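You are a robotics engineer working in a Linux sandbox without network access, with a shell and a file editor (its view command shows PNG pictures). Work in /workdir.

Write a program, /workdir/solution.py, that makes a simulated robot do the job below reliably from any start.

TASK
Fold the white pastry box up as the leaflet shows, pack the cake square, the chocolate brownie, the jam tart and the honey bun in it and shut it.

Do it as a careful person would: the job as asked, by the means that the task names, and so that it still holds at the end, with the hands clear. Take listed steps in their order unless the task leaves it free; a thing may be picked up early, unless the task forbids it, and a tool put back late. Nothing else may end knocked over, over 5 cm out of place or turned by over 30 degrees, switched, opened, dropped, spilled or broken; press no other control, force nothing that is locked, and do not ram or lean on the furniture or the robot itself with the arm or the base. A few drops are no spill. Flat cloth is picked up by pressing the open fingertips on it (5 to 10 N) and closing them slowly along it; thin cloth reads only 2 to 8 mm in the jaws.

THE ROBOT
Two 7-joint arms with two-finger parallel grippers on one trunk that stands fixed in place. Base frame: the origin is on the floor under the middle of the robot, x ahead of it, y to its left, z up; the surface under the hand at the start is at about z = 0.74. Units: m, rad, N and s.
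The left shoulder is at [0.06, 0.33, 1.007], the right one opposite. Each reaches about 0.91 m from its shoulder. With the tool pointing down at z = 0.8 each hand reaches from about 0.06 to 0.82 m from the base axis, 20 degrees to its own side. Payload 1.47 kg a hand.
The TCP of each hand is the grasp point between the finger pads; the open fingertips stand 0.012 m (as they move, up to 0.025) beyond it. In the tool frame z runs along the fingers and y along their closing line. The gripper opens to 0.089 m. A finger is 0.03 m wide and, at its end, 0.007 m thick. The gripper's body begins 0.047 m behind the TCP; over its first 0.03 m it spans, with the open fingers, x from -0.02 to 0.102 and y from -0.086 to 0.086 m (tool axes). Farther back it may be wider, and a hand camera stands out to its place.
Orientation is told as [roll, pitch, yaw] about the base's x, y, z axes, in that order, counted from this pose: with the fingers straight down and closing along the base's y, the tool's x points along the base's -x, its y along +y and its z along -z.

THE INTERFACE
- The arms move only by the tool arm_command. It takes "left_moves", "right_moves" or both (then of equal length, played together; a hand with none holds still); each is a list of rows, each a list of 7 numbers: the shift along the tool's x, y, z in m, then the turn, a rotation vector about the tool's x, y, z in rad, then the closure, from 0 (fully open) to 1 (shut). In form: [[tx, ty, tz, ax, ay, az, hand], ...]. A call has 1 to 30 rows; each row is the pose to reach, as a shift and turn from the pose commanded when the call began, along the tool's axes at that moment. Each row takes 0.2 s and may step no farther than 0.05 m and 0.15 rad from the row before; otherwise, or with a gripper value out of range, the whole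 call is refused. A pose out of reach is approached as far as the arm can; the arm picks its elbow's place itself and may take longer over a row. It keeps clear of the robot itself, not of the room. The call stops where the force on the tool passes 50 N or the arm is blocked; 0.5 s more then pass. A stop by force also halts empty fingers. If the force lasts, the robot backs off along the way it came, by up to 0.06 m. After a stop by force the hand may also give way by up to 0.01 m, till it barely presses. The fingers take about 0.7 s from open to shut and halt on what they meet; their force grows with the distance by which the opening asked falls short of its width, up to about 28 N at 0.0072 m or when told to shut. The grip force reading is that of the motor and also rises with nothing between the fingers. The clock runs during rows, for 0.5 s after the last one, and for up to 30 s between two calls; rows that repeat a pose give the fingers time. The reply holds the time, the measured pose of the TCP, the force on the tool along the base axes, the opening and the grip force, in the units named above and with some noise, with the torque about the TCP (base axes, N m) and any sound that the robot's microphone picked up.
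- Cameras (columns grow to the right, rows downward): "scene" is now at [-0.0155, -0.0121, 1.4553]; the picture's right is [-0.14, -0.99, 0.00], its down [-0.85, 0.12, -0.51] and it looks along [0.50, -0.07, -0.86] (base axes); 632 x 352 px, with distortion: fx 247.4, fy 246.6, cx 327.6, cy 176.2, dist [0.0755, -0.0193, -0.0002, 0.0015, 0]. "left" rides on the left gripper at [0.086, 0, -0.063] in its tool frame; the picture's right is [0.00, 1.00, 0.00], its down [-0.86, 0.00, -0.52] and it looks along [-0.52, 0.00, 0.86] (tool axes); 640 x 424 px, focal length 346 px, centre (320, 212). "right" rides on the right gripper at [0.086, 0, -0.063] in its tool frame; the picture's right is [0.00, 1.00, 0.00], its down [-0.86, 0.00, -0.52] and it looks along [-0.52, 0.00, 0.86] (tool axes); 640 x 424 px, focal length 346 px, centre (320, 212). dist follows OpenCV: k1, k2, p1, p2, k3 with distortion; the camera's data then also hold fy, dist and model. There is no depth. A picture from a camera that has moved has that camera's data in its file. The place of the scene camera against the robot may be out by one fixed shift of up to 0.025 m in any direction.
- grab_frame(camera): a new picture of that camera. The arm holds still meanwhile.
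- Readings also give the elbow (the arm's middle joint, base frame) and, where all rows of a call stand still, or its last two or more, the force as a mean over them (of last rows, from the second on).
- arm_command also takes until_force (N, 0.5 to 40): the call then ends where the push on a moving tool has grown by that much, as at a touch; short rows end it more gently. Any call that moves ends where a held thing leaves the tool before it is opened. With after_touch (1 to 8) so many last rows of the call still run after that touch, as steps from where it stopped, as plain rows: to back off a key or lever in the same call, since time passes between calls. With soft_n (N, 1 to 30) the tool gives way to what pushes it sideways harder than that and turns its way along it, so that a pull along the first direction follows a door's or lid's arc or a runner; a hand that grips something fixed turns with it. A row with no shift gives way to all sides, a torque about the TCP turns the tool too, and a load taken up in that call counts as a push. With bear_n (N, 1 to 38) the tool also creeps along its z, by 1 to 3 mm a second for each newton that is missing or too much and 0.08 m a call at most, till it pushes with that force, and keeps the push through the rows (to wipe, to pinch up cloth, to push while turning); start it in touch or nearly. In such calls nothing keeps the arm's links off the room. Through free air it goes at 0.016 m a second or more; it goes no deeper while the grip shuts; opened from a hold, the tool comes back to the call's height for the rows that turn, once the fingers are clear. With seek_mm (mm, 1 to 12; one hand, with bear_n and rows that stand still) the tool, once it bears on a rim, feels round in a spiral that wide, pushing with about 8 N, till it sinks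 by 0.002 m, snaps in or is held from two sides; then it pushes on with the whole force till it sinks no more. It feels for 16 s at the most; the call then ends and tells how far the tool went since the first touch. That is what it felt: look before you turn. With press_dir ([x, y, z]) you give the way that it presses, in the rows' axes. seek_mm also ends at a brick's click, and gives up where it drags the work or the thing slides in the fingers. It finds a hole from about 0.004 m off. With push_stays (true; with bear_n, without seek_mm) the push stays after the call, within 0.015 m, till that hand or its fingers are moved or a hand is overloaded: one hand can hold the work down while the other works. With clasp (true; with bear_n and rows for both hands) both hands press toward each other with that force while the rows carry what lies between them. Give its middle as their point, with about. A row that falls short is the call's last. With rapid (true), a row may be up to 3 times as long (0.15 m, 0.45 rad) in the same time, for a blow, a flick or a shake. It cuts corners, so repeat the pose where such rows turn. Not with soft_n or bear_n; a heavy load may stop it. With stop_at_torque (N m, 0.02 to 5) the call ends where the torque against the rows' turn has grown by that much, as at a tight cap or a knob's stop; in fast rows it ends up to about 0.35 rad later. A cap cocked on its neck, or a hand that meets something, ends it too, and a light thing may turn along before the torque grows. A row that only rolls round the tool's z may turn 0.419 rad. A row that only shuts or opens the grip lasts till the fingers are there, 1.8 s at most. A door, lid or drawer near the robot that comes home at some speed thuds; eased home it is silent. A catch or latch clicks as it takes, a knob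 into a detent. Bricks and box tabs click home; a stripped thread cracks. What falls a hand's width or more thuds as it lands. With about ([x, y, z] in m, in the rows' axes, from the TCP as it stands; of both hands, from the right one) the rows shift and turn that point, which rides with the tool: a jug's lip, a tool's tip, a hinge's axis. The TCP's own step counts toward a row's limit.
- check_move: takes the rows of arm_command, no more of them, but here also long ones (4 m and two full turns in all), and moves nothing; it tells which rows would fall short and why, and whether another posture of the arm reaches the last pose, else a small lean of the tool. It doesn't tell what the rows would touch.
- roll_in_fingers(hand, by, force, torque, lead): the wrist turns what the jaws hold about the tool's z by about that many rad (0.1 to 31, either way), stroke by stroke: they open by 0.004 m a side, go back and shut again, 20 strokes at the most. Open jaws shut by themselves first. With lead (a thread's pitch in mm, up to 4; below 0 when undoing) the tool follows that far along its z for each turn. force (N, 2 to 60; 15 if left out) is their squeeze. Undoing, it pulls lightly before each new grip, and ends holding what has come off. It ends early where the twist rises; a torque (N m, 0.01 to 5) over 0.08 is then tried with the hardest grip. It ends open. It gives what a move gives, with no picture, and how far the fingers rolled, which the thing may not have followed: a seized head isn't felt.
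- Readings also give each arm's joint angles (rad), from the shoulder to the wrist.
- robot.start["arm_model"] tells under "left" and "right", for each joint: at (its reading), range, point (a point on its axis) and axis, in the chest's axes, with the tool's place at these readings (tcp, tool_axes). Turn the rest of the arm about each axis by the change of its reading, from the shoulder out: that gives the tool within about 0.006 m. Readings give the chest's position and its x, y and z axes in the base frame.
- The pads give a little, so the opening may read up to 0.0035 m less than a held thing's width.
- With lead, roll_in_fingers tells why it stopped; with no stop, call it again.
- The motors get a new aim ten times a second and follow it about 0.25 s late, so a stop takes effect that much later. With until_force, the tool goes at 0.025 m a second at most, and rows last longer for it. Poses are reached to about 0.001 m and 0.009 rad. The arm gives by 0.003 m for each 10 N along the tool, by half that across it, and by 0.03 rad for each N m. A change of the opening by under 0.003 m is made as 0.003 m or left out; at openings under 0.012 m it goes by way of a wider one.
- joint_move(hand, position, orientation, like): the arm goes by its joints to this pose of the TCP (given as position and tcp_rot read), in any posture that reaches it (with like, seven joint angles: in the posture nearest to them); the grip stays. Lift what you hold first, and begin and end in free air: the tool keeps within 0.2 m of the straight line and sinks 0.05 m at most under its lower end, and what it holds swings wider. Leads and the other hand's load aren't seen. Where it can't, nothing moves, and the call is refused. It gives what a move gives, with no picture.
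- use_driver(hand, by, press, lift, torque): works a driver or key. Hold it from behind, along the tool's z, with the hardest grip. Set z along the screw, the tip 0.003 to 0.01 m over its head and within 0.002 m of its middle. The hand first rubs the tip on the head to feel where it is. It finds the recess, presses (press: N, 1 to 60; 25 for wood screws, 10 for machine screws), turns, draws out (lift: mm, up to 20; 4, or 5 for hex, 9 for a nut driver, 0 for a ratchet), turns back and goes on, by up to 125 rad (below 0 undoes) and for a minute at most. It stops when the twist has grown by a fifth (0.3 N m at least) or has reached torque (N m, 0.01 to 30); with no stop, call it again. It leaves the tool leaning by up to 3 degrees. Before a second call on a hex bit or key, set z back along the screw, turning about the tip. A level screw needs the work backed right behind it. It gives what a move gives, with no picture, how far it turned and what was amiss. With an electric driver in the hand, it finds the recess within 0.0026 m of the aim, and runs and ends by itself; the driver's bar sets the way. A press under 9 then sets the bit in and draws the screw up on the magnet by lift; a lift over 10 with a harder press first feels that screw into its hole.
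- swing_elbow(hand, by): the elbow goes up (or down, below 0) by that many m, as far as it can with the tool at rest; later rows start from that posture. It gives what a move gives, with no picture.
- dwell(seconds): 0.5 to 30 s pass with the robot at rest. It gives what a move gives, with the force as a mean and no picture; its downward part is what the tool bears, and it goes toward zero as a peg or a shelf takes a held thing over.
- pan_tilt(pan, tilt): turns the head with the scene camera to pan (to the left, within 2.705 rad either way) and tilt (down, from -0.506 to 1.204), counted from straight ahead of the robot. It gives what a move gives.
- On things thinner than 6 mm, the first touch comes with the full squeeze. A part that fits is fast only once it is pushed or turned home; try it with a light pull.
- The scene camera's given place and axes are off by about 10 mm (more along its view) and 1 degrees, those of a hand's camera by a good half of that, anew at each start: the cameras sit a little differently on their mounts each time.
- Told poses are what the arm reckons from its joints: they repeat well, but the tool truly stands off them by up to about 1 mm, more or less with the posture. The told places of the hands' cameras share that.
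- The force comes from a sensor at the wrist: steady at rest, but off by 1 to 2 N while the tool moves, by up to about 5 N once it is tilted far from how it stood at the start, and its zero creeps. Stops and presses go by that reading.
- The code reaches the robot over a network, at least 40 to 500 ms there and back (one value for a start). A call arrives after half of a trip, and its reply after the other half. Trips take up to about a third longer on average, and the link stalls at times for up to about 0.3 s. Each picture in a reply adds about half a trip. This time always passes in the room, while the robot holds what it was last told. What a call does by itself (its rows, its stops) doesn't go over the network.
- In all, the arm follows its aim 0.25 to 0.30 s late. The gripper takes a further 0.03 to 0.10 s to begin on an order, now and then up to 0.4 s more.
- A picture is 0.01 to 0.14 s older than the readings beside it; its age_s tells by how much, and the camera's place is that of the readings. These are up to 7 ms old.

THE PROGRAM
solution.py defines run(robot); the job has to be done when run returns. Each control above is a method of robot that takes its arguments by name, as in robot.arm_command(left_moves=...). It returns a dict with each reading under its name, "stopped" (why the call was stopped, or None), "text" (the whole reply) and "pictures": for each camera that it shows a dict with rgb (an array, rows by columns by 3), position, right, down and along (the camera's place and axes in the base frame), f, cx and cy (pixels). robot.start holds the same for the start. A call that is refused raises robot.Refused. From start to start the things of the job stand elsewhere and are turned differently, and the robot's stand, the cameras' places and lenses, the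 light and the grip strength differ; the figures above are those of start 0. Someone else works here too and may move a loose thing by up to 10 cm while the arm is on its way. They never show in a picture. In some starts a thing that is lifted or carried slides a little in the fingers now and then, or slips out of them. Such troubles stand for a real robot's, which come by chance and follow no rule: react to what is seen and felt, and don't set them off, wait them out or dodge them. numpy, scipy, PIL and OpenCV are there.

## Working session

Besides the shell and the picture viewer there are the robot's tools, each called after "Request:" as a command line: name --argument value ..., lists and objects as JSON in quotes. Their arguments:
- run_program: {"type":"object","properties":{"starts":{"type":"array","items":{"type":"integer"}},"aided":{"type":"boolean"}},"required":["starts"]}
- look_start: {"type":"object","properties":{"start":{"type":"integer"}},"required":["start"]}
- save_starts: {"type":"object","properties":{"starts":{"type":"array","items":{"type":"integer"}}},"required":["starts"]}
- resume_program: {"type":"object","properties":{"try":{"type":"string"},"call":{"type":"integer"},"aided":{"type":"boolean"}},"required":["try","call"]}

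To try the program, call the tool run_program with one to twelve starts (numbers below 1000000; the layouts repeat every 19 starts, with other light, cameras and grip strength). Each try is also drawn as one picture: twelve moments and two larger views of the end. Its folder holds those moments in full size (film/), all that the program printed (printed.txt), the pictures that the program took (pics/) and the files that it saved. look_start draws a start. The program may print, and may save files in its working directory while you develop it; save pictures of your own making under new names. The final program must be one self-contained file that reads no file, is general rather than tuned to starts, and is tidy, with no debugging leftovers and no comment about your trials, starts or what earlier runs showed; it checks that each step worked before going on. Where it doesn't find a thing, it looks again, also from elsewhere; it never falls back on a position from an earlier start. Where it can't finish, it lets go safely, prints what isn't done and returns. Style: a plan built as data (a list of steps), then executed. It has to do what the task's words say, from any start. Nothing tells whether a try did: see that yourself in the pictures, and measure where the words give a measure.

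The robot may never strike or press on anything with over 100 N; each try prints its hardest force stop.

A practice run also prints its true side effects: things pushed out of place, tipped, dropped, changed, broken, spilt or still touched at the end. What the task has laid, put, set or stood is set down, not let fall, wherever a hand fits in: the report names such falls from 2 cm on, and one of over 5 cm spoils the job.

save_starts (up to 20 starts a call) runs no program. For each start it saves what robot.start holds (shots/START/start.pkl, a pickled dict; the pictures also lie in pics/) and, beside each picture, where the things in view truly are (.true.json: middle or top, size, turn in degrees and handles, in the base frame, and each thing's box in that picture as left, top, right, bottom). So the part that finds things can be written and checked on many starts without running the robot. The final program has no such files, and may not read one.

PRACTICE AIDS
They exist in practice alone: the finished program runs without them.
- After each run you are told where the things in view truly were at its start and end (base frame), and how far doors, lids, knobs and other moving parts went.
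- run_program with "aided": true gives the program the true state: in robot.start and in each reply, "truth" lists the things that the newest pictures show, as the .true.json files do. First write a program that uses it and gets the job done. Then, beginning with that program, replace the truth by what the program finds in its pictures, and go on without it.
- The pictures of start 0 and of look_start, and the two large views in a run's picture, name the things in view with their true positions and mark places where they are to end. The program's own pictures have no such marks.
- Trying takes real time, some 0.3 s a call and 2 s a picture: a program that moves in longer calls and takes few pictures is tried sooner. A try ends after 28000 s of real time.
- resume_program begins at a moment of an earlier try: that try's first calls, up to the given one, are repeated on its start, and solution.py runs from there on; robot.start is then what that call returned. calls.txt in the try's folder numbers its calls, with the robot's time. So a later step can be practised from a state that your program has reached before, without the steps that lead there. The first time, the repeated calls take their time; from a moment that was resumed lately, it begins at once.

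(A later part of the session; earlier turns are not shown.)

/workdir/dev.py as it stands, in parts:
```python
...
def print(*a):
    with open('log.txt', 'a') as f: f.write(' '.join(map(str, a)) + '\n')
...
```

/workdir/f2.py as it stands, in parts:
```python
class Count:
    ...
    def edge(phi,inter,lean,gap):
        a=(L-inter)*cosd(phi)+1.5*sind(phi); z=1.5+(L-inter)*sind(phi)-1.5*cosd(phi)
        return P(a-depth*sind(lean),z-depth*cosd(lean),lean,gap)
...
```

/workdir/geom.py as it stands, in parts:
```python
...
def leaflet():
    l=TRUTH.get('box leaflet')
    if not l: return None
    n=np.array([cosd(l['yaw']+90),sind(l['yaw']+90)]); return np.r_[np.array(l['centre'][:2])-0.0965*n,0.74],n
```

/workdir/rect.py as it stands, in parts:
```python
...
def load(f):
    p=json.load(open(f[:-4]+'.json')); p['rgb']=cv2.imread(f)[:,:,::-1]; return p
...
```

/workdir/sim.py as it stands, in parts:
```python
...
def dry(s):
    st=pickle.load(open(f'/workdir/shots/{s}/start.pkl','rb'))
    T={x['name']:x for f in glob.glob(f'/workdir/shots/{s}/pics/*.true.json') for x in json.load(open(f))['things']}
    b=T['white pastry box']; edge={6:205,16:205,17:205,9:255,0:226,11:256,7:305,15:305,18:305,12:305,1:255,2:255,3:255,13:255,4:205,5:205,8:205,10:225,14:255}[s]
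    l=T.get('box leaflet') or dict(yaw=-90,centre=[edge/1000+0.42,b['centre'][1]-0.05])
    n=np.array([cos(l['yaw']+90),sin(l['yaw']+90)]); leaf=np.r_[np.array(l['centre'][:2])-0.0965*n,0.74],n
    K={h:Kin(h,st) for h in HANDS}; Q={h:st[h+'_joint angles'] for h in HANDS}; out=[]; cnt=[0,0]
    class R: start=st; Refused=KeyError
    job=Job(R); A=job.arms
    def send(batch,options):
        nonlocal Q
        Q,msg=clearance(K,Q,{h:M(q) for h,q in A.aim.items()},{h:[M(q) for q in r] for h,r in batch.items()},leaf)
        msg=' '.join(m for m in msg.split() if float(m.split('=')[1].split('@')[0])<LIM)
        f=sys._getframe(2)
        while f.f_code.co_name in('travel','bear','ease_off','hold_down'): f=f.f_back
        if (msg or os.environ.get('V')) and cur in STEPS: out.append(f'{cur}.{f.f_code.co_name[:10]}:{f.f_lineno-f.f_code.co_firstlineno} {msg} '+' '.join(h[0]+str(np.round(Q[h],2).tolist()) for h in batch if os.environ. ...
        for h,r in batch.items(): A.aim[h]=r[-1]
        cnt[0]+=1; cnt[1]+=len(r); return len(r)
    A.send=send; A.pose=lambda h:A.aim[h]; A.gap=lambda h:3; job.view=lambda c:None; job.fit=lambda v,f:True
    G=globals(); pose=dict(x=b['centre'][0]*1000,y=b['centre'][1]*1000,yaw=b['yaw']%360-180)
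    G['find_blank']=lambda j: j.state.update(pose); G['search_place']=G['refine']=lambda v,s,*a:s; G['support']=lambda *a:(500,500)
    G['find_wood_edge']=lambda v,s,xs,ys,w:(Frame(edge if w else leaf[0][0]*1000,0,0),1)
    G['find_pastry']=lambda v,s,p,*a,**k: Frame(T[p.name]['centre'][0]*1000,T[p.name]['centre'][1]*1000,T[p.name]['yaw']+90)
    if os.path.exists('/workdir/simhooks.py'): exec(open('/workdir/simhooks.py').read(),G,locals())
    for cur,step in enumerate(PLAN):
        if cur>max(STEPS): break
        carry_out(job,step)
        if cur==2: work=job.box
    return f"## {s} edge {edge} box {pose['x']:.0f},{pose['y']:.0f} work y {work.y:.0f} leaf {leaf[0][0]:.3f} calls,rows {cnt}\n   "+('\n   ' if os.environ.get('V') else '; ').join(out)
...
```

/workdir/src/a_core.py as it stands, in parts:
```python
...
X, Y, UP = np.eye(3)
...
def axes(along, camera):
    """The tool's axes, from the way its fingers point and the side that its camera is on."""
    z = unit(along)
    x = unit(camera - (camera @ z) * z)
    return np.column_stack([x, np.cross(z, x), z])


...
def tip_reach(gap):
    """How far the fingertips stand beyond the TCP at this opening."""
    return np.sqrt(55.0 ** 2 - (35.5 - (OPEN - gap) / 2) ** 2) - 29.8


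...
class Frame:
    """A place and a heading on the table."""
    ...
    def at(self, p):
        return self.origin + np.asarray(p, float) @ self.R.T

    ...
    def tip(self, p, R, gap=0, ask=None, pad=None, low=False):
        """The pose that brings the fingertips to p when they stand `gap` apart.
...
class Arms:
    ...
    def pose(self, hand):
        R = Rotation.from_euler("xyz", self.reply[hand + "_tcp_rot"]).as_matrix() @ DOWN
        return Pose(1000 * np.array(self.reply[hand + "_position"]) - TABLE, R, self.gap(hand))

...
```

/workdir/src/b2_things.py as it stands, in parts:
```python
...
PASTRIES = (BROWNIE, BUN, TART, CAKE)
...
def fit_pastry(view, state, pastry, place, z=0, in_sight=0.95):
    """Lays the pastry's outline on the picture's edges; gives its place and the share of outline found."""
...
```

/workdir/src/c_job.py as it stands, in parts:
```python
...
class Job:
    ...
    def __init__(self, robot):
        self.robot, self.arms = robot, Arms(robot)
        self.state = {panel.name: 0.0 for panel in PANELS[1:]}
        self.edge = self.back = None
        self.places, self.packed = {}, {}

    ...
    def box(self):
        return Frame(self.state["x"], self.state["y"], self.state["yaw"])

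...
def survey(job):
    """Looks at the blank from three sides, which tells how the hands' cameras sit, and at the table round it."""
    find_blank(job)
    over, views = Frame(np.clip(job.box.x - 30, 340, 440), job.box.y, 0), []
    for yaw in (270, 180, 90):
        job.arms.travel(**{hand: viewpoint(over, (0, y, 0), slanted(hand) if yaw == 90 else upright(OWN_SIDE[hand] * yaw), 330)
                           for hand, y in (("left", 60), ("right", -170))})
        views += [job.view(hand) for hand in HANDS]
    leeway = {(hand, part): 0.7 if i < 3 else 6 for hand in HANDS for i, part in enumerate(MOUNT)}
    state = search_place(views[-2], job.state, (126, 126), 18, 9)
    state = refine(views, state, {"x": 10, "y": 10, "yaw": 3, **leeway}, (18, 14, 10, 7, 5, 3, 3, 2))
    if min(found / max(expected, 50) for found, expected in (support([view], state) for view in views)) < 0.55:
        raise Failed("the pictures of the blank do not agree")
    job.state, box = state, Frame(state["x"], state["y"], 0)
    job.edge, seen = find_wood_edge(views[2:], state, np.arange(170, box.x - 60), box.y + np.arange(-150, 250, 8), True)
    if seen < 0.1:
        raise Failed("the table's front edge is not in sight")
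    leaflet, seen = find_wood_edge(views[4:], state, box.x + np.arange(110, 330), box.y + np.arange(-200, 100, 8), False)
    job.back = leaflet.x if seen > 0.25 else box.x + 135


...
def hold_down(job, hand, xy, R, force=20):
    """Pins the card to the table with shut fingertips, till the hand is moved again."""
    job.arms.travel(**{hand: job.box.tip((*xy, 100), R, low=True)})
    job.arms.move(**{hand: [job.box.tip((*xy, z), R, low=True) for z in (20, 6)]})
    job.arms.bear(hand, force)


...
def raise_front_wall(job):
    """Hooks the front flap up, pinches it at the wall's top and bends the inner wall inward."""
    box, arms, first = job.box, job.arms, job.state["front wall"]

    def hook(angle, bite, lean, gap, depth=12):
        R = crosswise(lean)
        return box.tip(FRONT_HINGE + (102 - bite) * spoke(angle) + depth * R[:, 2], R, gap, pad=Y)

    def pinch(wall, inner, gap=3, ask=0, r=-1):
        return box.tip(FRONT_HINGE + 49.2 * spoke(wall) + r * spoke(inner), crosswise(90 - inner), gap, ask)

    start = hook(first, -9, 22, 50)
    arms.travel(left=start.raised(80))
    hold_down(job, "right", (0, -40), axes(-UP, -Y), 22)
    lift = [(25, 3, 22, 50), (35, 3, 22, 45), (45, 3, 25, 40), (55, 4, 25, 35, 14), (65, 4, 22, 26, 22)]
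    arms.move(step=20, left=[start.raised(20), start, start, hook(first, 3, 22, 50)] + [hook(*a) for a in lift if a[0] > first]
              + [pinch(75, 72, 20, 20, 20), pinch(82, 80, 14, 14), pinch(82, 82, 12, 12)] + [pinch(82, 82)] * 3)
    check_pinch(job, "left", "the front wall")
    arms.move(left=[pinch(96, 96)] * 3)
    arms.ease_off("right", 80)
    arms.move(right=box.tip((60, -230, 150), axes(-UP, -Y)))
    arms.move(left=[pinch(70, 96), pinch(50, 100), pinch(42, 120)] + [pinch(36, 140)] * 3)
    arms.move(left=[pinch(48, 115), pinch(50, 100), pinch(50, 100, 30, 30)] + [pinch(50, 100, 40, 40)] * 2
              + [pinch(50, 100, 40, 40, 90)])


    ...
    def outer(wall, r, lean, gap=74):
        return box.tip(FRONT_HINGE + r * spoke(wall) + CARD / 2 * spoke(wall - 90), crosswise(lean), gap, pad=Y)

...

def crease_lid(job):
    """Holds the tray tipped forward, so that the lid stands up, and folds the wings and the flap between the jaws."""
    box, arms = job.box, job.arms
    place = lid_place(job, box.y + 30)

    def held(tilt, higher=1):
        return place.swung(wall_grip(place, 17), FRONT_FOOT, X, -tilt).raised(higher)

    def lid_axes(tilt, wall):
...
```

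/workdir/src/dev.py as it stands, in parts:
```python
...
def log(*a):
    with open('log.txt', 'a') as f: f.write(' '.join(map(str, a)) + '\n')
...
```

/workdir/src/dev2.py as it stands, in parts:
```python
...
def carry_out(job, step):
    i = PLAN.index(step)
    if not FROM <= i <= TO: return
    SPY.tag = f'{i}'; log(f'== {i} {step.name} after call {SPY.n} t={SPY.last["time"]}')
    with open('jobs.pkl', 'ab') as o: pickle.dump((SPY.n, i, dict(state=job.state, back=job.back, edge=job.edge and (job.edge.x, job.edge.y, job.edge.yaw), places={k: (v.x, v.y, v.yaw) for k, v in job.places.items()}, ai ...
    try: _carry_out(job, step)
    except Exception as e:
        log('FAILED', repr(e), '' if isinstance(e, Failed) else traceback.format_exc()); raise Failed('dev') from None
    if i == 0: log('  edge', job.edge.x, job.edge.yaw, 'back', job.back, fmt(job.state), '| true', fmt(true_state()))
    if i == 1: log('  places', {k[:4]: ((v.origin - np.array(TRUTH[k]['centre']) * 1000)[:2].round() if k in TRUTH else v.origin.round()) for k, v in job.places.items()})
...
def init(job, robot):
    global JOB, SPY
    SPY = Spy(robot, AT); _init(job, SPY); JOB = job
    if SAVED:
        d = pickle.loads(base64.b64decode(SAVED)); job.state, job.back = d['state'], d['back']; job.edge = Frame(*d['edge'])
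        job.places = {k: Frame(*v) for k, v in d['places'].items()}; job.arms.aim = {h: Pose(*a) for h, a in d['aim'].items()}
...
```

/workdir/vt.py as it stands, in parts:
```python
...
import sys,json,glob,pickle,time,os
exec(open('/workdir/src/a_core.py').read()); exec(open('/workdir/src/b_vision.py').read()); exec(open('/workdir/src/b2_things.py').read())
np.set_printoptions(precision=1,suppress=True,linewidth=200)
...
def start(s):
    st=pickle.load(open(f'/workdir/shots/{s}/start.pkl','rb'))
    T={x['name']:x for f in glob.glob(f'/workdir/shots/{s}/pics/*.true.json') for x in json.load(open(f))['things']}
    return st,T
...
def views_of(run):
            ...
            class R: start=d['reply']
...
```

View /workdir/v/a.png

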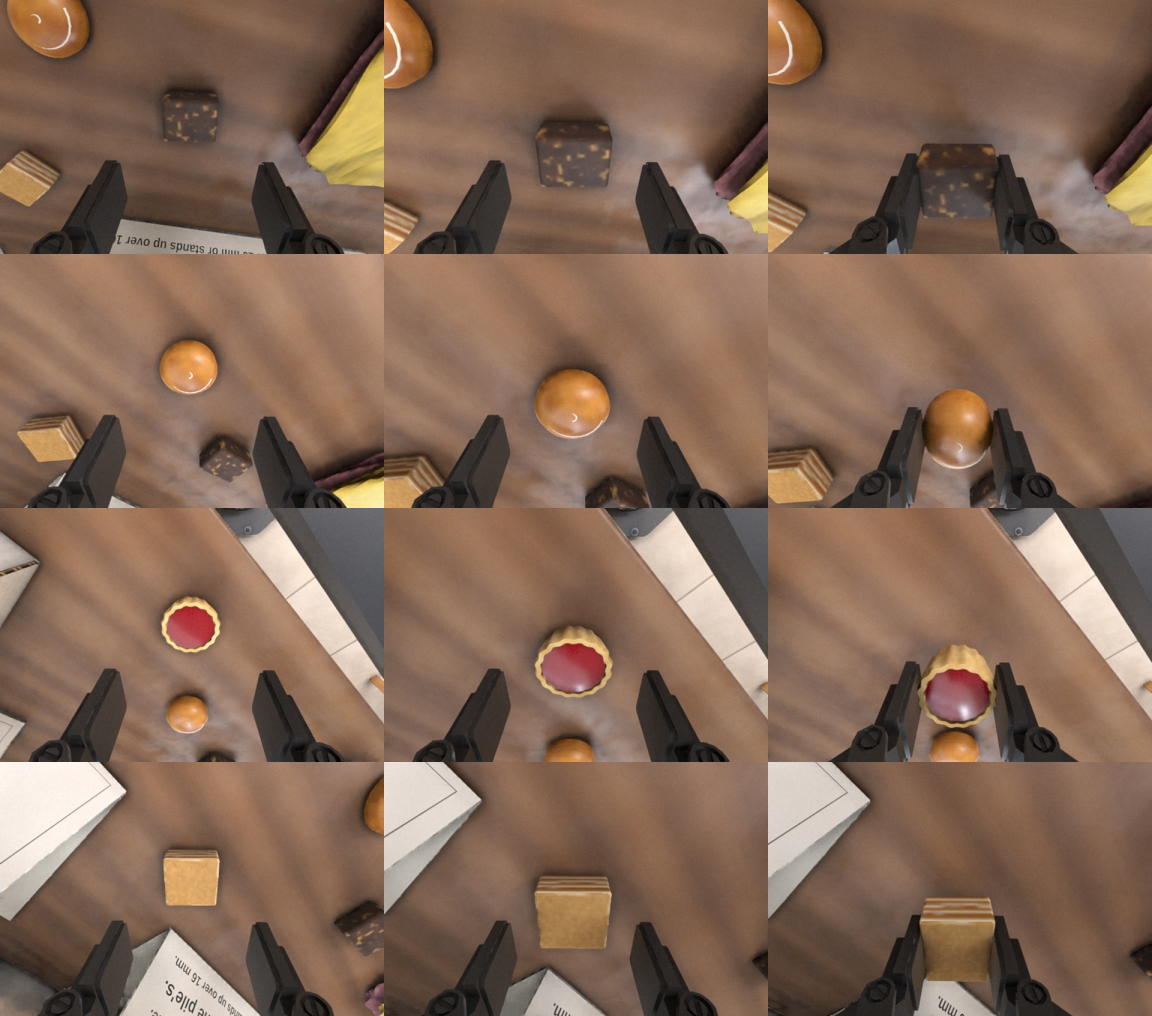

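```bash
cd /workdir && cat > t7.py <<'E'
from vt import *
for p in PASTRIES:
    print(p.name, {tuple(np.round(np.array(start(s)[1][p.name]['size'])*1000).astype(int).tolist()) for s in range(19)})
for s in (0,5,6,12,14,18):
    print(s,[(n,np.round(np.array(t['centre'])*1000).astype(int).tolist(),np.round(np.array(t['size'])*1000).astype(int).tolist()) for n,t in start(s)[1].items() if 'box' not in n and n not in [p.name for p in PASTRIES]])
D=views_of('054*'); J=pickle.load(open('runs/053_start17/jobs.pkl','rb'))
with open('runs/053_start17/jobs.pkl','rb') as f:
    for _ in range(16): st=pickle.load(f)[2]['state']
for d in D:
    p=[q for q in PASTRIES if q.name in d['tag']][0]; q=d['view'].hands[0]; tip=q.p+q.R[:,2]*tip_reach(q.gap)
    z=tip[2]-8
    pl,sh=fit_pastry(d['view'],st,p,Frame(*tip[:2],0),z,0.3)
    t=d['truth'][p.name]
    print(d['tag'],'inhand',(pl.origin-tip)[:2],round(sh,2),'true',(np.array(t['centre'])*1000-tip)[:2], end=' ')
    pl,sh=fit_pastry(d['view'],st,p,Frame(*tip[:2],0),0)
    print('table',(pl.origin-tip)[:2],round(pl.yaw),round(t['yaw']+90)%180,round(sh,2))
E
python3 t7.py
```

```text
chocolate brownie {(48, 42, 22)}
honey bun {(51, 51, 24)}
jam tart {(50, 50, 21)}
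cake square {(45, 45, 24)}
0 [('t-shirt leaflet', [739, 250, 873], [420, 193, 265])]
5 [('folded yellow t-shirt', [360, 351, 770], [180, 199, 20]), ('t-shirt leaflet', [689, 250, 873], [420, 193, 265])]
6 [('folded yellow t-shirt', [360, 501, 770], [180, 199, 20]), ('folded pink t-shirt', [366, 506, 750], [180, 199, 20]), ('t-shirt leaflet', [689, 400, 873], [420, 193, 265])]
12 [('folded yellow t-shirt', [410, 501, 770], [180, 199, 20])]
14 [('folded yellow t-shirt', [410, 451, 770], [180, 199, 20]), ('folded pink t-shirt', [416, 456, 750], [180, 199, 20]), ('t-shirt leaflet', [739, 350, 873], [420, 193, 265])]
18 [('folded yellow t-shirt', [460, 451, 770], [180, 199, 20]), ('folded pink t-shirt', [466, 457, 750], [180, 199, 20]), ('t-shirt leaflet', [789, 350, 873], [420, 193, 265])]
hovchocolate brownie inhand [  3.3 -10.8] 0.4 true [0.9 0.5] table [-0.3 -0.3] 10 11 0.62
lowchocolate brownie inhand [-11.7  -8.4] 0.41 true [3.4 1.7] table [3.9 0.9] 11 11 0.76
heldchocolate brownie inhand [ 4.8 -1.2] 0.85 true [3.6 0.8] table [9.9 7.2] 103 10 0.21
hovhoney bun inhand [  4.8 -12.6] 0.34 true [ 0.8 -1.1] table [ 1.5 -1.5] 0 119 0.97
lowhoney bun inhand [-10.8  -9.6] 0.38 true [1.5 0.7] table [0.9 0.3] 0 119 0.91
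heldhoney bun inhand [0.  2.4] 0.77 true [-0.1  1.2] table [13.5 11.1] 0 119 0.49
hovjam tart inhand [-7.2  2.7] 0.34 true [-0.5  0.2] table [-1.2 -0.9] 0 79 0.99
lowjam tart inhand [-1.8 -2.4] 0.45 true [0.7 1.5] table [0.3 0.9] 0 79 0.95
heldjam tart inhand [0.  1.8] 0.8 true [0.9 1.4] table [13.5 13.5] 0 79 0.5
hovcake square inhand [-3.6 10.8] 0.4 true [-1.5  1. ] table [-0.6  0.6] 53 53 0.98
lowcake square inhand [-10.5  -2.7] 0.54 true [-0.9 -0.3] table [-0.6 -1.2] 53 53 0.95
heldcake square inhand [-3.   2.7] 0.83 true [-0.1  0.7] table [11.4  7.8] 30 53 0.24
```

```bash
cd /workdir && sed -i 's/\bapart(/bapart(/g' geom.py && (time P=1 OMP_NUM_THREADS=1 python3 sim.py 17 6 7 16 | cut -c1-800)
```

```text
## 17 edge 205 box 383,-165 work y -175 pack 406,-160 leaf 0.551 calls,rows [194, 1675]
   10.raise_fron:18 hh=-13@3/5 ; 10.raise_fron:19 hh=-14@1/3 ; [101 r68 s8]; [74 r69 s8]; [64 r93 s7]; [53 r150 s6]
## 6 edge 205 box 318,-4 work y -60 pack 360,-60 leaf 0.503 calls,rows [194, 1676]
   10.raise_fron:18 hh=-13@3/5 ; 10.raise_fron:19 hh=-14@1/3 ; 14.square_win:19 leafr=-0@4/16 ; [87 r5 s8]; 15.pack:10 leafl=3@1/3 ; [66 r38 s8]; [59 r37 s7]; [79 r144 s6]
## 7 edge 305 box 520,-183 work y -283 pack 420,-213 leaf 0.653 calls,rows [194, 1680]
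   10.raise_fron:18 hh=-13@3/5 ; 10.raise_fron:19 hh=-14@1/3 ; 10.raise_fron:22 ikl=-152@8/10 ; 10.raise_fron:23 ikl=-909@10/13 ; 10.look_down:4 ikl=-1442@23/24 ; 11.roll_inner:16 ikl=-2069@11/11 ; 11.roll_inner:17 ikl=-2128@3/4 ; 11.roll_inner:19 ikl=-2180@7/7 ; 11.roll_inner:20 ikl=-2205@1/14 ; 11.roll_inner:22 ikl=-954@3/4 ; 11.roll_inner:32 ikl=-1312@3/3 ; 11.roll_inner:32 ikl=-1147@1/4 ; 11.roll_inner:32 ikl=-1217@3/4 ; 11.roll_inner:32 ikl=-1165@5/7 ; 11.roll_inner:32 ikl=-961@2/3 ; 11.roll_inner:32 ikl=-1004@1/4 ; 11.roll_inner:32 ikl=-885@1/3 Rh-La=7@3/3 ; 11.roll_inner:32 ikl=-1121@3/6 Rh-La=7@6/6 ; 11.roll_inner:35 ikl=-1004@2/11 ; 11.roll_inner:37 ikl=-965@4/8 ; 11.roll_inner:38 ikl=-933@1/3 ; 11.look_down:4 ikl=-1438@24/24 ; 12.crease_bac:4 ikl=-2652@6/6 ; 12.look_down:4 ikl=-2
## 16 edge 205 box 382,-308 work y -290 pack 395,-214 leaf 0.540 calls,rows [194, 1685]
   5.fold_ear:18 aa=3@7/7 ; 5.fold_ear:19 aa=-1@2/15 ; 10.raise_fron:18 hh=-13@3/5 ; 10.raise_fron:19 hh=-14@1/3 ; [101 r62 s7]; [73 r176 s8]; [77 r50 s7]; [28 r73 s6]
real	0m8.212s
user	0m13.429s
sys	0m0.084s
```

```bash
cd /workdir && cat > ed.py <<'E'
A,B,B2,C,D='/workdir/src/a_core.py','/workdir/src/b_vision.py','/workdir/src/b2_things.py','/workdir/src/c_job.py','/workdir/src/d_plan.py'
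def sub(f,a,b):
    s=open(f).read(); assert s.count(a)==1,(f,s.count(a),a); open(f,'w').write(s.replace(a,b))
def cut(f,a,b,new):
    s=open(f).read(); i=s.index(a); j=s.index(b,i) if b else len(s); open(f,'w').write(s[:i]+new+s[j:])
E
python3 - <<'E'
from ed import *
sub(C,'''    job.state["y"] = job.tray_place(box.x, max(box.y, -180)).y
''','''    nearer = job.tray_place(min(box.x, max(380, job.edge.x + 75)), max(box.y, -180))
    job.state.update(x=nearer.x, y=nearer.y, yaw=min(box.yaw, np.interp(nearer.y, (-215, -180), (-6, 0))))
''')
E
./mk dev cheat=0 && (time OMP_NUM_THREADS=1 python3 sim.py | sed 's/10.raise_fron:18 hh=-13@3.5 ; 10.raise_fron:19 hh=-14@1.3 ;\?//' | cut -c1-330)
```

```text
## 0 edge 226 box 388,-248 work y -248 pack 404,-197 leaf 0.549 calls,rows [194, 1674]
   
## 1 edge 255 box 439,-166 work y -201 pack 420,-160 leaf 0.579 calls,rows [194, 1676]
   
## 2 edge 255 box 454,-206 work y -206 pack 420,-160 leaf 0.600 calls,rows [194, 1672]
   
## 3 edge 255 box 426,-116 work y -116 pack 420,-116 leaf 0.579 calls,rows [194, 1698]
   
## 4 edge 205 box 393,-148 work y -153 pack 419,-153 leaf 0.564 calls,rows [194, 1677]
   
## 5 edge 205 box 375,-214 work y -214 pack 415,-160 leaf 0.560 calls,rows [194, 1660]
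   
## 6 edge 205 box 318,-4 work y -60 pack 360,-60 leaf 0.503 calls,rows [194, 1676]
    14.square_win:19 leafr=-0@4/16 ; 15.pack:10 leafl=3@1/3 
## 7 edge 305 box 520,-183 work y -283 pack 420,-213 leaf 0.653 calls,rows [194, 1682]
   
## 8 edge 205 box 368,-248 work y -248 pack 384,-168 leaf 0.528 calls,rows [194, 1683]
   
## 9 edge 255 box 443,-153 work y -203 pack 420,-160 leaf 0.604 calls,rows [194, 1684]
   
## 10 edge 225 box 362,-235 work y -235 pack 415,-160 leaf 0.560 calls,rows [194, 1664]
   
## 11 edge 256 box 396,-165 work y -165 pack 420,-160 leaf 0.595 calls,rows [194, 1686]
   
## 12 edge 305 box 462,-34 work y -60 pack 420,-60 leaf 0.622 calls,rows [194, 1681]
   
## 13 edge 255 box 417,-251 work y -251 pack 420,-160 leaf 0.573 calls,rows [194, 1679]
   
## 14 edge 255 box 403,-147 work y -147 pack 420,-147 leaf 0.579 calls,rows [194, 1673]
   
## 15 edge 305 box 503,-200 work y -210 pack 420,-160 leaf 0.665 calls,rows [194, 1670]
   
## 16 edge 205 box 382,-308 work y -290 pack 395,-214 leaf 0.540 calls,rows [194, 1685]
   5.fold_ear:18 aa=3@7/7 ; 5.fold_ear:19 aa=-1@2/15 ; 
## 17 edge 205 box 383,-165 work y -175 pack 406,-160 leaf 0.551 calls,rows [194, 1675]
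   
## 18 edge 305 box 480,-140 work y -140 pack 420,-140 leaf 0.628 calls,rows [194, 1697]
   
real	0m25.889s
user	0m48.709s
sys	0m0.157s
```

```bash
cd /workdir && python3 - <<'E'
from ed import *
sub(C,'hold_down(job, "right", (0, -40), axes(-UP, -Y), 22)','hold_down(job, "right", (0, -52), axes(-UP, -Y), 22)')
sub(C,'self.edge = self.back = None','self.edge = self.leaflet = None')
sub(C,'''    job.back = leaflet.x if seen > 0.25 else box.x + 135''','''    job.leaflet = leaflet if seen > 0.25 else Frame(job.edge.x + 300, box.y, 0)''')
cut(C,'def lid_x(job):','def crease_lid','''def lid_x(job, y):
    """For the lid's work the box stands out from the arms' feet, but short of the leaflet."""
    foot = job.leaflet.at(np.outer([y - 260 - job.leaflet.y, y - job.leaflet.y], Y))
    return np.clip(foot[:, 0].min() - 140, 345, 420)


''')
sub(C,'job.tray_place(lid_x(job), max(box.y, -160))','job.tray_place(lid_x(job, box.y), max(box.y, -160))')
sub(C,'Frame(lid_x(job), max(job.box.y, 0), 0)','Frame(max(lid_x(job, 0), 370), 0, 0)')
sub('src/dev2.py',"back=job.back,","back=job.leaflet and (job.leaflet.x, job.leaflet.y, job.leaflet.yaw),")
sub('src/dev2.py',"'back', job.back,","'leaflet', job.leaflet.origin, job.leaflet.yaw,")
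sub('src/dev2.py',"job.state, job.back = d['state'], d['back']","job.state, job.leaflet = d['state'], Frame(*d['back'])")
sub('sim.py',"(Frame(edge if w else leaf[0][0]*1000,0,0),1)","(Frame(edge,0,0) if w else Frame(*leaf[0][:2]*1000,l['yaw']+90),1)")
E
./mk dev cheat=0 && (OMP_NUM_THREADS=1 python3 sim.py 6 8 12 16 | cut -c1-330)
```

```text
## 6 edge 205 box 318,-4 work y -60 pack 345,-60 leaf 0.503 calls,rows [194, 1674]
   10.raise_fron:18 hh=-1@3/5 ; 10.raise_fron:19 hh=-3@1/3 ; 15.pack:10 leafl=3@1/3 
## 8 edge 205 box 368,-248 work y -248 pack 388,-168 leaf 0.528 calls,rows [194, 1682]
   10.raise_fron:18 hh=-1@3/5 ; 10.raise_fron:19 hh=-3@1/3 
## 12 edge 305 box 462,-34 work y -60 pack 420,-60 leaf 0.622 calls,rows [194, 1681]
   10.raise_fron:18 hh=-1@3/5 ; 10.raise_fron:19 hh=-3@1/3 
## 16 edge 205 box 382,-308 work y -290 pack 392,-214 leaf 0.540 calls,rows [194, 1685]
   5.fold_ear:18 aa=3@7/7 ; 5.fold_ear:19 aa=-1@2/15 ; 10.raise_fron:18 hh=-1@3/5 ; 10.raise_fron:19 hh=-3@1/3 
```

Request:
run_program --starts '[6,7,16]' --aided true

```text
start 6: the program ran to its end; ended at 238 s after 113 calls; force stops 1, the hardest at 50 N; side effects: bake box front is still touched; bake box inner is still touched; picture: runs/055_start6/film.png
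truly, at the start (base frame, m): white pastry box middle [0.318, -0.004, 0.741], turned 175.0 degrees; cake square middle [0.493, 0.188, 0.752], turned -11.0 degrees; white pastry box inside top [0.318, -0.005, 0.743], turned 175.0 degrees; chocolate brownie middle [0.542, 0.287, 0.751], turned 87.0 degrees; jam tart middle [0.471, 0.282, 0.75], turned -1.0 degrees; honey bun middle [0.364, 0.293, 0.752], turned -9.0 degrees; folded yellow t-shirt middle [0.36, 0.501, 0.77], turned -89.0 degrees; white pastry box left side middle [0.424, -0.014, 0.741], turned to -0.0 degrees (shut 90.0, open 0.0); folded pink t-shirt middle [0.366, 0.506, 0.75], turned -91.0 degrees; box leaflet middle [0.599, -0.194, 0.873], turned -98.0 degrees; white pastry box left back ear middle [0.413, -0.124, 0.741], turned to 0.0 degrees (shut 90.0, open 0.0); white pastry box left front ear middle [0.434, 0.098, 0.741], turned to -0.0 degrees (shut 90.0, open 0.0); t-shirt leaflet middle [0.689, 0.4, 0.873], turned -90.0 degrees; white pastry box back wall middle [0.307, -0.114, 0.741], turned to -0.0 degrees (shut 90.0, open 0.0); white pastry box front wall middle [0.328, 0.107, 0.741], turned to -0.0 degrees (shut 90.0, open 0.0); white pastry box left lid wing middle [0.393, -0.232, 0.741], turned to 0.0 degrees (shut 90.0, open 0.0)
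truly, at the end (base frame, m): white pastry box middle [0.342, -0.043, 0.741], turned -180.0 degrees; cake square middle [0.493, 0.188, 0.752], turned -11.0 degrees; white pastry box inside top [0.342, -0.044, 0.743], turned -180.0 degrees; chocolate brownie middle [0.542, 0.287, 0.751], turned 87.0 degrees; jam tart middle [0.471, 0.282, 0.75], turned -1.0 degrees; honey bun middle [0.364, 0.293, 0.752], turned -9.0 degrees; white pastry box inner wall middle [0.341, 0.069, 0.8], turned to 5.2 degrees (shut 90.0, open 0.0); white pastry box wall top middle [0.341, 0.081, 0.776], turned to 72.3 degrees (shut 90.0, open 0.0); white pastry box front wall middle [0.341, 0.063, 0.757], turned to 39.0 degrees (shut 90.0, open 0.0); white pastry box right front ear middle [0.281, 0.039, 0.773], turned to 91.2 degrees (shut 90.0, open 0.0); white pastry box left front ear middle [0.401, 0.04, 0.773], turned to 91.8 degrees (shut 90.0, open 0.0); white pastry box right side middle [0.254, -0.043, 0.765], turned to 73.7 degrees (shut 90.0, open 0.0); white pastry box left side middle [0.43, -0.042, 0.765], turned to 74.7 degrees (shut 90.0, open 0.0); white pastry box left lid wing middle [0.44, -0.262, 0.747], turned to 1.2 degrees (shut 90.0, open 0.0); white pastry box lid flap middle [0.344, -0.361, 0.749], turned to 0.2 degrees (shut 90.0, open 0.0); white pastry box lid middle [0.344, -0.26, 0.746], turned to -1.6 degrees (shut 90.0, open 0.0)
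truly, parts that move: white pastry box left side turns from 90 (shut) to 0 (open) degrees: -0 at the start, -0 to 138.4 on the way, 74.7 at the end; white pastry box left back ear turns from 90 (shut) to 0 (open) degrees: 0 at the start, -7.9 to 172 on the way, 90.5 at the end; white pastry box left front ear turns from 90 (shut) to 0 (open) degrees: -0 at the start, -7.9 to 172 on the way, 91.8 at the end; white pastry box back wall turns from 90 (shut) to 0 (open) degrees: -0 at the start, -0.2 to 21 on the way, 3.6 at the end; white pastry box front wall turns from 90 (shut) to 0 (open) degrees: -0 at the start, -0 to 95 on the way, 39 at the end; white pastry box left lid wing turns from 90 (shut) to 0 (open) degrees: 0 at the start, 0 to 1.4 on the way, 1.2 at the end; white pastry box inner wall turns from 90 (shut) to 0 (open) degrees: 0 at the start, -0.2 to 7.2 on the way, 5.2 at the end; white pastry box wall top turns from 90 (shut) to 0 (open) degrees: -0 at the start, -0 to 87.9 on the way, 72.3 at the end
Could not raise the front wall: dev. Not done: raise the front wall; roll the inner wall over the ears; raise the back wall; fold the lid's wings and flap; square the wings; pack the chocolate brownie; pack the honey bun; pack the jam tart; pack the cake square; slide the box to the middle; shut the lid

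start 7: the program ran to its end; ended at 238 s after 125 calls; force stops 0; side effects: bake box is still touched; picture: runs/055_start7/film.png
truly, at the start (base frame, m): white pastry box middle [0.52, -0.183, 0.741], turned 169.0 degrees; cake square middle [0.488, 0.128, 0.752], turned 4.0 degrees; white pastry box inside top [0.52, -0.185, 0.743], turned 169.0 degrees; chocolate brownie middle [0.372, 0.099, 0.751], turned -98.0 degrees; jam tart middle [0.594, 0.082, 0.75], turned 118.0 degrees; honey bun middle [0.348, -0.048, 0.752], turned 18.0 degrees; box leaflet middle [0.749, -0.304, 0.873], turned -95.0 degrees; white pastry box left side middle [0.624, -0.204, 0.741], turned to 0.0 degrees (shut 90.0, open 0.0); white pastry box left back ear middle [0.603, -0.313, 0.741], turned to 0.0 degrees (shut 90.0, open 0.0); white pastry box back wall middle [0.499, -0.293, 0.741], turned to -0.0 degrees (shut 90.0, open 0.0); white pastry box left front ear middle [0.646, -0.094, 0.741], turned to -0.0 degrees (shut 90.0, open 0.0); white pastry box front wall middle [0.542, -0.074, 0.741], turned to -0.0 degrees (shut 90.0, open 0.0); folded yellow t-shirt middle [0.46, 0.351, 0.77], turned -89.0 degrees; white pastry box left lid wing middle [0.572, -0.418, 0.741], turned to 0.0 degrees (shut 90.0, open 0.0); white pastry box wall top middle [0.547, -0.047, 0.741], turned to -0.0 degrees (shut 90.0, open 0.0); white pastry box right side middle [0.416, -0.163, 0.741], turned to 0.0 degrees (shut 90.0, open 0.0)
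truly, at the end (base frame, m): white pastry box middle [0.431, -0.291, 0.741], turned 177.0 degrees; cake square middle [0.488, 0.128, 0.752], turned 4.0 degrees; white pastry box inside top [0.431, -0.293, 0.743], turned 177.0 degrees; chocolate brownie middle [0.372, 0.099, 0.751], turned -98.0 degrees; honey bun middle [0.348, -0.048, 0.752], turned 18.0 degrees; white pastry box back wall middle [0.426, -0.402, 0.743], turned to 2.6 degrees (shut 90.0, open 0.0); white pastry box left back ear middle [0.489, -0.377, 0.773], turned to 90.9 degrees (shut 90.0, open 0.0); white pastry box right back ear middle [0.364, -0.37, 0.774], turned to 91.6 degrees (shut 90.0, open 0.0); white pastry box right front ear middle [0.347, -0.174, 0.765], turned to -1.1 degrees (shut 90.0, open 0.0); white pastry box left side middle [0.519, -0.296, 0.765], turned to 74.0 degrees (shut 90.0, open 0.0); white pastry box right side middle [0.342, -0.286, 0.765], turned to 71.1 degrees (shut 90.0, open 0.0); white pastry box left front ear middle [0.496, -0.211, 0.773], turned to 90.9 degrees (shut 90.0, open 0.0); white pastry box inner wall middle [0.44, -0.125, 0.742], turned to 0.0 degrees (shut 90.0, open 0.0); white pastry box wall top middle [0.439, -0.152, 0.742], turned to 0.0 degrees (shut 90.0, open 0.0); white pastry box lid middle [0.42, -0.508, 0.745], turned to -1.4 degrees (shut 90.0, open 0.0); white pastry box front wall middle [0.437, -0.18, 0.742], turned to 0.1 degrees (shut 90.0, open 0.0)
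truly, parts that move: white pastry box left side turns from 90 (shut) to 0 (open) degrees: 0 at the start, 0 to 138 on the way, 74 at the end; white pastry box left back ear turns from 90 (shut) to 0 (open) degrees: 0 at the start, -7.1 to 172 on the way, 90.9 at the end; white pastry box back wall turns from 90 (shut) to 0 (open) degrees: -0 at the start, -0 to 22.7 on the way, 2.6 at the end; white pastry box left front ear turns from 90 (shut) to 0 (open) degrees: -0 at the start, -7.1 to 172 on the way, 90.9 at the end; white pastry box front wall turns from 90 (shut) to 0 (open) degrees: -0 at the start, -0 to 1.1 on the way, 0.1 at the end; white pastry box left lid wing turns from 90 (shut) to 0 (open) degrees: 0 at the start, 0 to 1.4 on the way, 1.4 at the end; white pastry box wall top turns from 90 (shut) to 0 (open) degrees: -0 at the start, -0 to -0 on the way, 0 at the end; white pastry box right side turns from 90 (shut) to 0 (open) degrees: 0 at the start, 0 to 136.9 on the way, 71.1 at the end
Could not fold the near front ear in: dev. Not done: fold the near front ear in; crease the front wall; raise the front wall; roll the inner wall over the ears; raise the back wall; fold the lid's wings and flap; square the wings; pack the chocolate brownie; pack the honey bun; pack the jam tart; pack the cake square; slide the box to the middle; shut the lid

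start 16: the program ran to its end; ended at 219 s after 117 calls; force stops 0; side effects: none; picture: runs/055_start16/film.png
truly, at the start (base frame, m): white pastry box middle [0.382, -0.308, 0.741], turned -179.0 degrees; cake square middle [0.516, -0.019, 0.752], turned -152.0 degrees; white pastry box inside top [0.382, -0.309, 0.743], turned -179.0 degrees; chocolate brownie middle [0.312, 0.067, 0.751], turned 11.0 degrees; jam tart middle [0.401, -0.049, 0.75], turned 17.0 degrees; honey bun middle [0.344, 0.178, 0.752], turned 13.0 degrees; white pastry box left side middle [0.488, -0.305, 0.741], turned to 0.0 degrees (shut 90.0, open 0.0); box leaflet middle [0.636, -0.354, 0.873], turned -87.0 degrees; white pastry box left front ear middle [0.485, -0.193, 0.741], turned to -0.0 degrees (shut 90.0, open 0.0); white pastry box front wall middle [0.379, -0.196, 0.741], turned to -0.0 degrees (shut 90.0, open 0.0); white pastry box wall top middle [0.378, -0.168, 0.741], turned to -0.0 degrees (shut 90.0, open 0.0); white pastry box left back ear middle [0.49, -0.416, 0.741], turned to 0.0 degrees (shut 90.0, open 0.0); white pastry box back wall middle [0.385, -0.419, 0.741], turned to -0.0 degrees (shut 90.0, open 0.0); white pastry box inner wall middle [0.378, -0.141, 0.741], turned to 0.0 degrees (shut 90.0, open 0.0); white pastry box right side middle [0.276, -0.31, 0.741], turned to 0.0 degrees (shut 90.0, open 0.0); white pastry box right front ear middle [0.273, -0.198, 0.741], turned to -0.0 degrees (shut 90.0, open 0.0)
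truly, at the end (base frame, m): white pastry box middle [0.316, -0.297, 0.742], turned 172.0 degrees; cake square middle [0.516, -0.019, 0.752], turned -152.0 degrees; white pastry box inside top [0.316, -0.299, 0.743], turned 172.0 degrees; chocolate brownie middle [0.312, 0.067, 0.751], turned 11.0 degrees; jam tart middle [0.401, -0.049, 0.75], turned 17.0 degrees; honey bun middle [0.344, 0.178, 0.752], turned 13.0 degrees; white pastry box left back ear middle [0.388, -0.42, 0.765], turned to -1.5 degrees (shut 90.0, open 0.0); white pastry box left front ear middle [0.42, -0.199, 0.765], turned to -1.0 degrees (shut 90.0, open 0.0); white pastry box right front ear middle [0.245, -0.173, 0.765], turned to -1.1 degrees (shut 90.0, open 0.0); white pastry box front wall middle [0.332, -0.187, 0.742], turned to -0.1 degrees (shut 90.0, open 0.0); white pastry box wall top middle [0.336, -0.16, 0.742], turned to -0.0 degrees (shut 90.0, open 0.0); white pastry box inner wall middle [0.34, -0.133, 0.742], turned to -0.0 degrees (shut 90.0, open 0.0); white pastry box lid middle [0.285, -0.512, 0.752], turned to -0.9 degrees (shut 90.0, open 0.0); white pastry box left side middle [0.403, -0.31, 0.765], turned to 75.4 degrees (shut 90.0, open 0.0); white pastry box back wall middle [0.3, -0.407, 0.744], turned to 5.2 degrees (shut 90.0, open 0.0); white pastry box right side middle [0.229, -0.285, 0.765], turned to 73.8 degrees (shut 90.0, open 0.0)
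truly, parts that move: white pastry box left side turns from 90 (shut) to 0 (open) degrees: 0 at the start, 0 to 138.2 on the way, 75.4 at the end; white pastry box left front ear turns from 90 (shut) to 0 (open) degrees: -0 at the start, -7.5 to 0.1 on the way, -1 at the end; white pastry box front wall turns from 90 (shut) to 0 (open) degrees: -0 at the start, -0.1 to 1.2 on the way, -0.1 at the end; white pastry box wall top turns from 90 (shut) to 0 (open) degrees: -0 at the start, -0 to -0 on the way, -0 at the end; white pastry box left back ear turns from 90 (shut) to 0 (open) degrees: 0 at the start, -7.5 to 0.2 on the way, -1.5 at the end; white pastry box back wall turns from 90 (shut) to 0 (open) degrees: -0 at the start, -0 to 24.6 on the way, 5.2 at the end; white pastry box inner wall turns from 90 (shut) to 0 (open) degrees: 0 at the start, 0 to 0 on the way, -0 at the end; white pastry box right side turns from 90 (shut) to 0 (open) degrees: 0 at the start, 0 to 137 on the way, 73.8 at the end
Could not fold the near back ear in: dev. Not done: fold the near back ear in; fold the far back ear in; fold the far front ear in; fold the near front ear in; crease the front wall; raise the front wall; roll the inner wall over the ears; raise the back wall; fold the lid's wings and flap; square the wings; pack the chocolate brownie; pack the honey bun; pack the jam tart; pack the cake square; slide the box to the middle; shut the lid
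```

```bash
cd /workdir; cat > lg <<'E'
#!/bin/bash
# lg RUN [STEP...] : summary lines, or all lines of these steps
d=$(ls -d /workdir/runs/$1* | head -1); shift
if [ -z "$1" ]; then grep -v '^   [0-9]' $d/log.txt | sed -E 's/^  seen .*\| true/  true/; s/ after call/ @/' | cut -c1-${W:-170} | paste -sd' ' | sed 's/ == /\n/g' | sed -E 's/ +/ /g; s/^([0-9]+) [^@]*@ ([0-9]+) t=[0-9.]+/\1@\2/'; else
for s in "$@"; do sed -n "/^== $s /,/^== $((s+1)) /p" $d/log.txt | grep -v "^== $((s+1)) " | sed -E 's/^  seen .*\| true/  true/; s/the commanded pose.*//' | cut -c1-${W:-200}; done; fi
E
./lg 055_start6; ./lg 055_start6 10; ./lg 055_start7 8 | tail -12; ./lg 055_start16 5
```

```text
== 0 find the blank and the table's edge @ 0 t=0.0 edge 210.7193388387065 3.0 leaflet [ 514.7 -118.3 0. ] -7.0 x=318 y=-3 yaw=-5 | true x=318 y=-4 yaw=-5
1@11 places {'choc': array([-45., -0.]), 'hone': array([ 0., -1.]), 'jam ': array([-0., -2.]), 'cake': array([-0., -2.])}
2@13 !! the arm was stopped: stopped in row 6 (right hand): the force on the tool passed its limit at 50 N (the readings are from after the stop); the commanded pose is now true x=340 y=-61 yaw=3 | err true x=334 y=-54 yaw=3 | err 
3@27 true ns=76 bw=3 x=335 y=-51 yaw=3 | err 
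4@39 true fs=75 x=332 y=-54 yaw=1 | err 
5@49 true ns=73 nbe=93 x=335 y=-53 yaw=0 | err 
6@60 true fs=74 fbe=91 nbe=93 x=335 y=-54 yaw=0 | err 
7@71 true ns=73 ffe=92 fbe=91 nbe=93 x=338 y=-52 yaw=0 | err ffe=11.1
8@83 true ns=74 ffe=92 nfe=92 fbe=91 nbe=93 x=339 y=-51 yaw=0 | err ffe=11.1 nfe=11.6
9@95 true fs=76 ffe=91 nfe=90 fbe=90 nbe=92 fw=12 bw=4 x=339 y=-46 yaw=0 | err ffe=11.3 nfe=13.2
10@103 !! a pose was out of reach !! a pose was out of reach FAILED Failed('a pose was out of reach') !! dev
end 113 fs=75 ns=74 ffe=92 nfe=91 fbe=90 nbe=92 fw=39 wt=72 iw=5 bw=4 x=342 y=-43 yaw=0
== 10 raise the front wall after call 103 t=209.3
   104 raise_front_:12 L[0,169,101]F[0,0,-1]g50/0  d[0,-1]-0 stops so far: 1, the hardest at 50 N
   105 raise_front_:13 R[-1,-52,99]F[0,0,0]g0/22  d[0,-1]-0 stops so far: 1, the hardest at 50 N
   106 raise_front_:13 R[0,-52,5]F[0,0,0]g0/23  d[0,-1]-0 stops so far: 1, the hardest at 50 N
   107 raise_front_:13 R[0,-51,3]F[-4,-4,17]g0/22  d[1,0]-0 stops so far: 1, the hardest at 50 N
   108 raise_front_:15 L[0,93,50]F[-1,2,2]g3/25 fw=82 d[1,0]-0 stops so far: 1, the hardest at 50 N
   109 raise_front_:18 L[0,83,50]F[-1,4,3]g3/25 ffe=111 nfe=108 fw=95 d[1,0]-0 stops so far: 1, the hardest at 50 N
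   110 raise_front_:19 R[0,-53,77]F[0,0,0]g0/22 ffe=96 nfe=96 fw=92 wt=4 d[2,-4]-0 stops so far: 1, the hardest at 50 N
   111 raise_front_:22 L[0,85,50]F[1,1,3]g3/25 R[61,-270,150]F[0,1,0]g0/23 ffe=92 nfe=92 fw=87 wt=6 d[2,-4]+0 stops so far: 1, the hardest at 50 N
   112 raise_front_:23 L[1,127,33]F[-2,0,8]g3/25 fw=38 wt=88 iw=7 d[3,2]+0 left hand out of reach, approached as far as the arm can: row 8 (row 8: joint 1 at its end (1 is at the shoulder); short by 0
  !! a pose was out of reach
   113 let_go:6 L[0,126,35]F[0,1,3]g25/0.4 wt=72 iw=5 d[3,2]+0 left hand out of reach, approached as far as the arm can: row 4 (row 4: joint 1 at its end (1 is at the shoulder); short by 0.02 m and 0.
  !! a pose was out of reach
FAILED Failed('a pose was out of reach') 
  !! dev
== end 113 fs=75 ns=74 ffe=92 nfe=91 fbe=90 nbe=92 fw=39 wt=72 iw=5 bw=4 x=342 y=-43 yaw=0
== 8 fold the near front ear in after call 119 t=223.9
   120 fold_front_e:1 L[-100,171,110]F[-1,0,0]g0/23  d[0,-1]-0 
   121 fold_front_e:2 R[1,-55,100]F[0,0,0]g0/23  d[0,-1]-0 
   122 fold_front_e:2 R[1,-56,6]F[0,0,0]g0/23  d[0,-1]-0 
   123 fold_front_e:2 R[0,-56,2]F[-6,2,20]g0/22  d[0,-1]-0 
   124 fold_ear:18 L[-115,141,93]F[-1,0,0]g0/23  d[0,-1]-0 left hand out of reach, approached as far as the arm can: row 2 (row 2: the arm would meet the other arm; short by 0.018 m and 0.0 rad)
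  !! a pose was out of reach
   125 let_go:6 L[-115,142,93]F[-1,0,0]g0/23  d[0,-1]-0 left hand out of reach, approached as far as the arm can: row 4 (row 4: the arm would meet the other arm; short by 0.025 m and 0.0 rad)
  !! a pose was out of reach
FAILED Failed('a pose was out of reach') 
  !! dev
== end 125 fs=74 ns=71 ffe=91 fbe=91 nbe=92 bw=3 x=431 y=-291 yaw=-3
== 5 fold the near back ear in after call 90 t=168.8
   91 fold_near_ba:1 R[45,-222,106]F[0,0,0]g0/22  d[0,-2]+0 
   92 fold_near_ba:1 R[46,-221,12]F[0,0,0]g0/23  d[0,-2]+0 
   93 fold_near_ba:1 R[46,-221,9]F[-4,2,18]g0/22 lid=0 tilt=4 d[0,-2]+0 
   94 fold_ear:18 L[-119,-144,88]F[0,0,-1]g0/19  d[0,-2]+0 left hand out of reach, approached as far as the arm can: row 7 (row 7: the arm would meet the other arm; short by 0.006 m and 0.0 rad)
  !! a pose was out of reach
   95 let_go:6 L[-120,-138,172]F[0,0,-1]g0/20  d[0,-2]+0 
   96 let_go:6 R[44,-227,144]F[0,0,0]g0/23 tilt=0 d[0,-1]+0 
   97 look_down:4 L[2,83,194]F[0,0,-1]g89/0 R[46,-148,200]F[0,0,0]g89/0  d[0,-1]+0 
  true fs=75 bw=5 x=316 y=-297 yaw=-8 | err lid=3.1
   100 fold_near_ba:1 R[45,-221,107]F[1,0,0]g0/22  d[0,-1]+0 
   101 fold_near_ba:1 R[46,-221,12]F[0,0,0]g0/23 tilt=2 d[0,-2]+0 
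   102 fold_near_ba:1 R[45,-221,9]F[-5,2,18]g0/22 lid=0 tilt=4 d[0,-2]+0 
   103 fold_ear:18 L[-119,-144,87]F[0,0,0]g0/23  d[0,-2]+0 left hand out of reach, approached as far as the arm can: row 7 (row 7: the arm would meet the other arm; short by 0.006 m and 0.0 rad)
  !! a pose was out of reach
   104 let_go:6 L[-120,-140,171]F[0,0,0]g0/22  d[0,-2]+0 
   105 let_go:6 R[45,-226,144]F[0,0,0]g0/23 tilt=0 d[0,-1]+0 
   106 look_down:4 L[1,83,196]F[0,0,-1]g89/0 R[45,-149,205]F[0,0,0]g89/0  d[0,-1]+0 
  true fs=75 bw=5 x=316 y=-297 yaw=-8 | err 
   109 fold_near_ba:1 R[46,-221,106]F[0,0,0]g0/22  d[0,-1]+0 
   110 fold_near_ba:1 R[46,-222,13]F[0,0,0]g0/22 tilt=2 d[0,-2]+0 
   111 fold_near_ba:1 R[46,-221,9]F[-4,3,18]g0/22 lid=0 tilt=4 d[0,-2]+0 
   112 fold_ear:18 L[-120,-144,88]F[1,0,0]g0/23  d[0,-2]+0 left hand out of reach, approached as far as the arm can: row 7 (row 7: the arm would meet the other arm; short by 0.006 m and 0.0 rad)
  !! a pose was out of reach
   113 let_go:6 L[-120,-138,171]F[1,1,-1]g0/22  d[0,-2]+0 
   114 let_go:6 R[45,-227,144]F[0,0,0]g0/23 tilt=0 d[0,-1]+0 
   115 look_down:4 L[2,84,194]F[1,0,0]g89/0 R[44,-147,205]F[0,0,0]g89/0  d[0,-1]+0 
  true fs=75 ns=74 bw=5 x=316 y=-297 yaw=-8 | err 
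  !! a pose was out of reach
FAILED Failed(Failed('a pose was out of reach')) 
  !! dev
== end 117 fs=75 ns=74 bw=5 x=316 y=-297 yaw=-8
```

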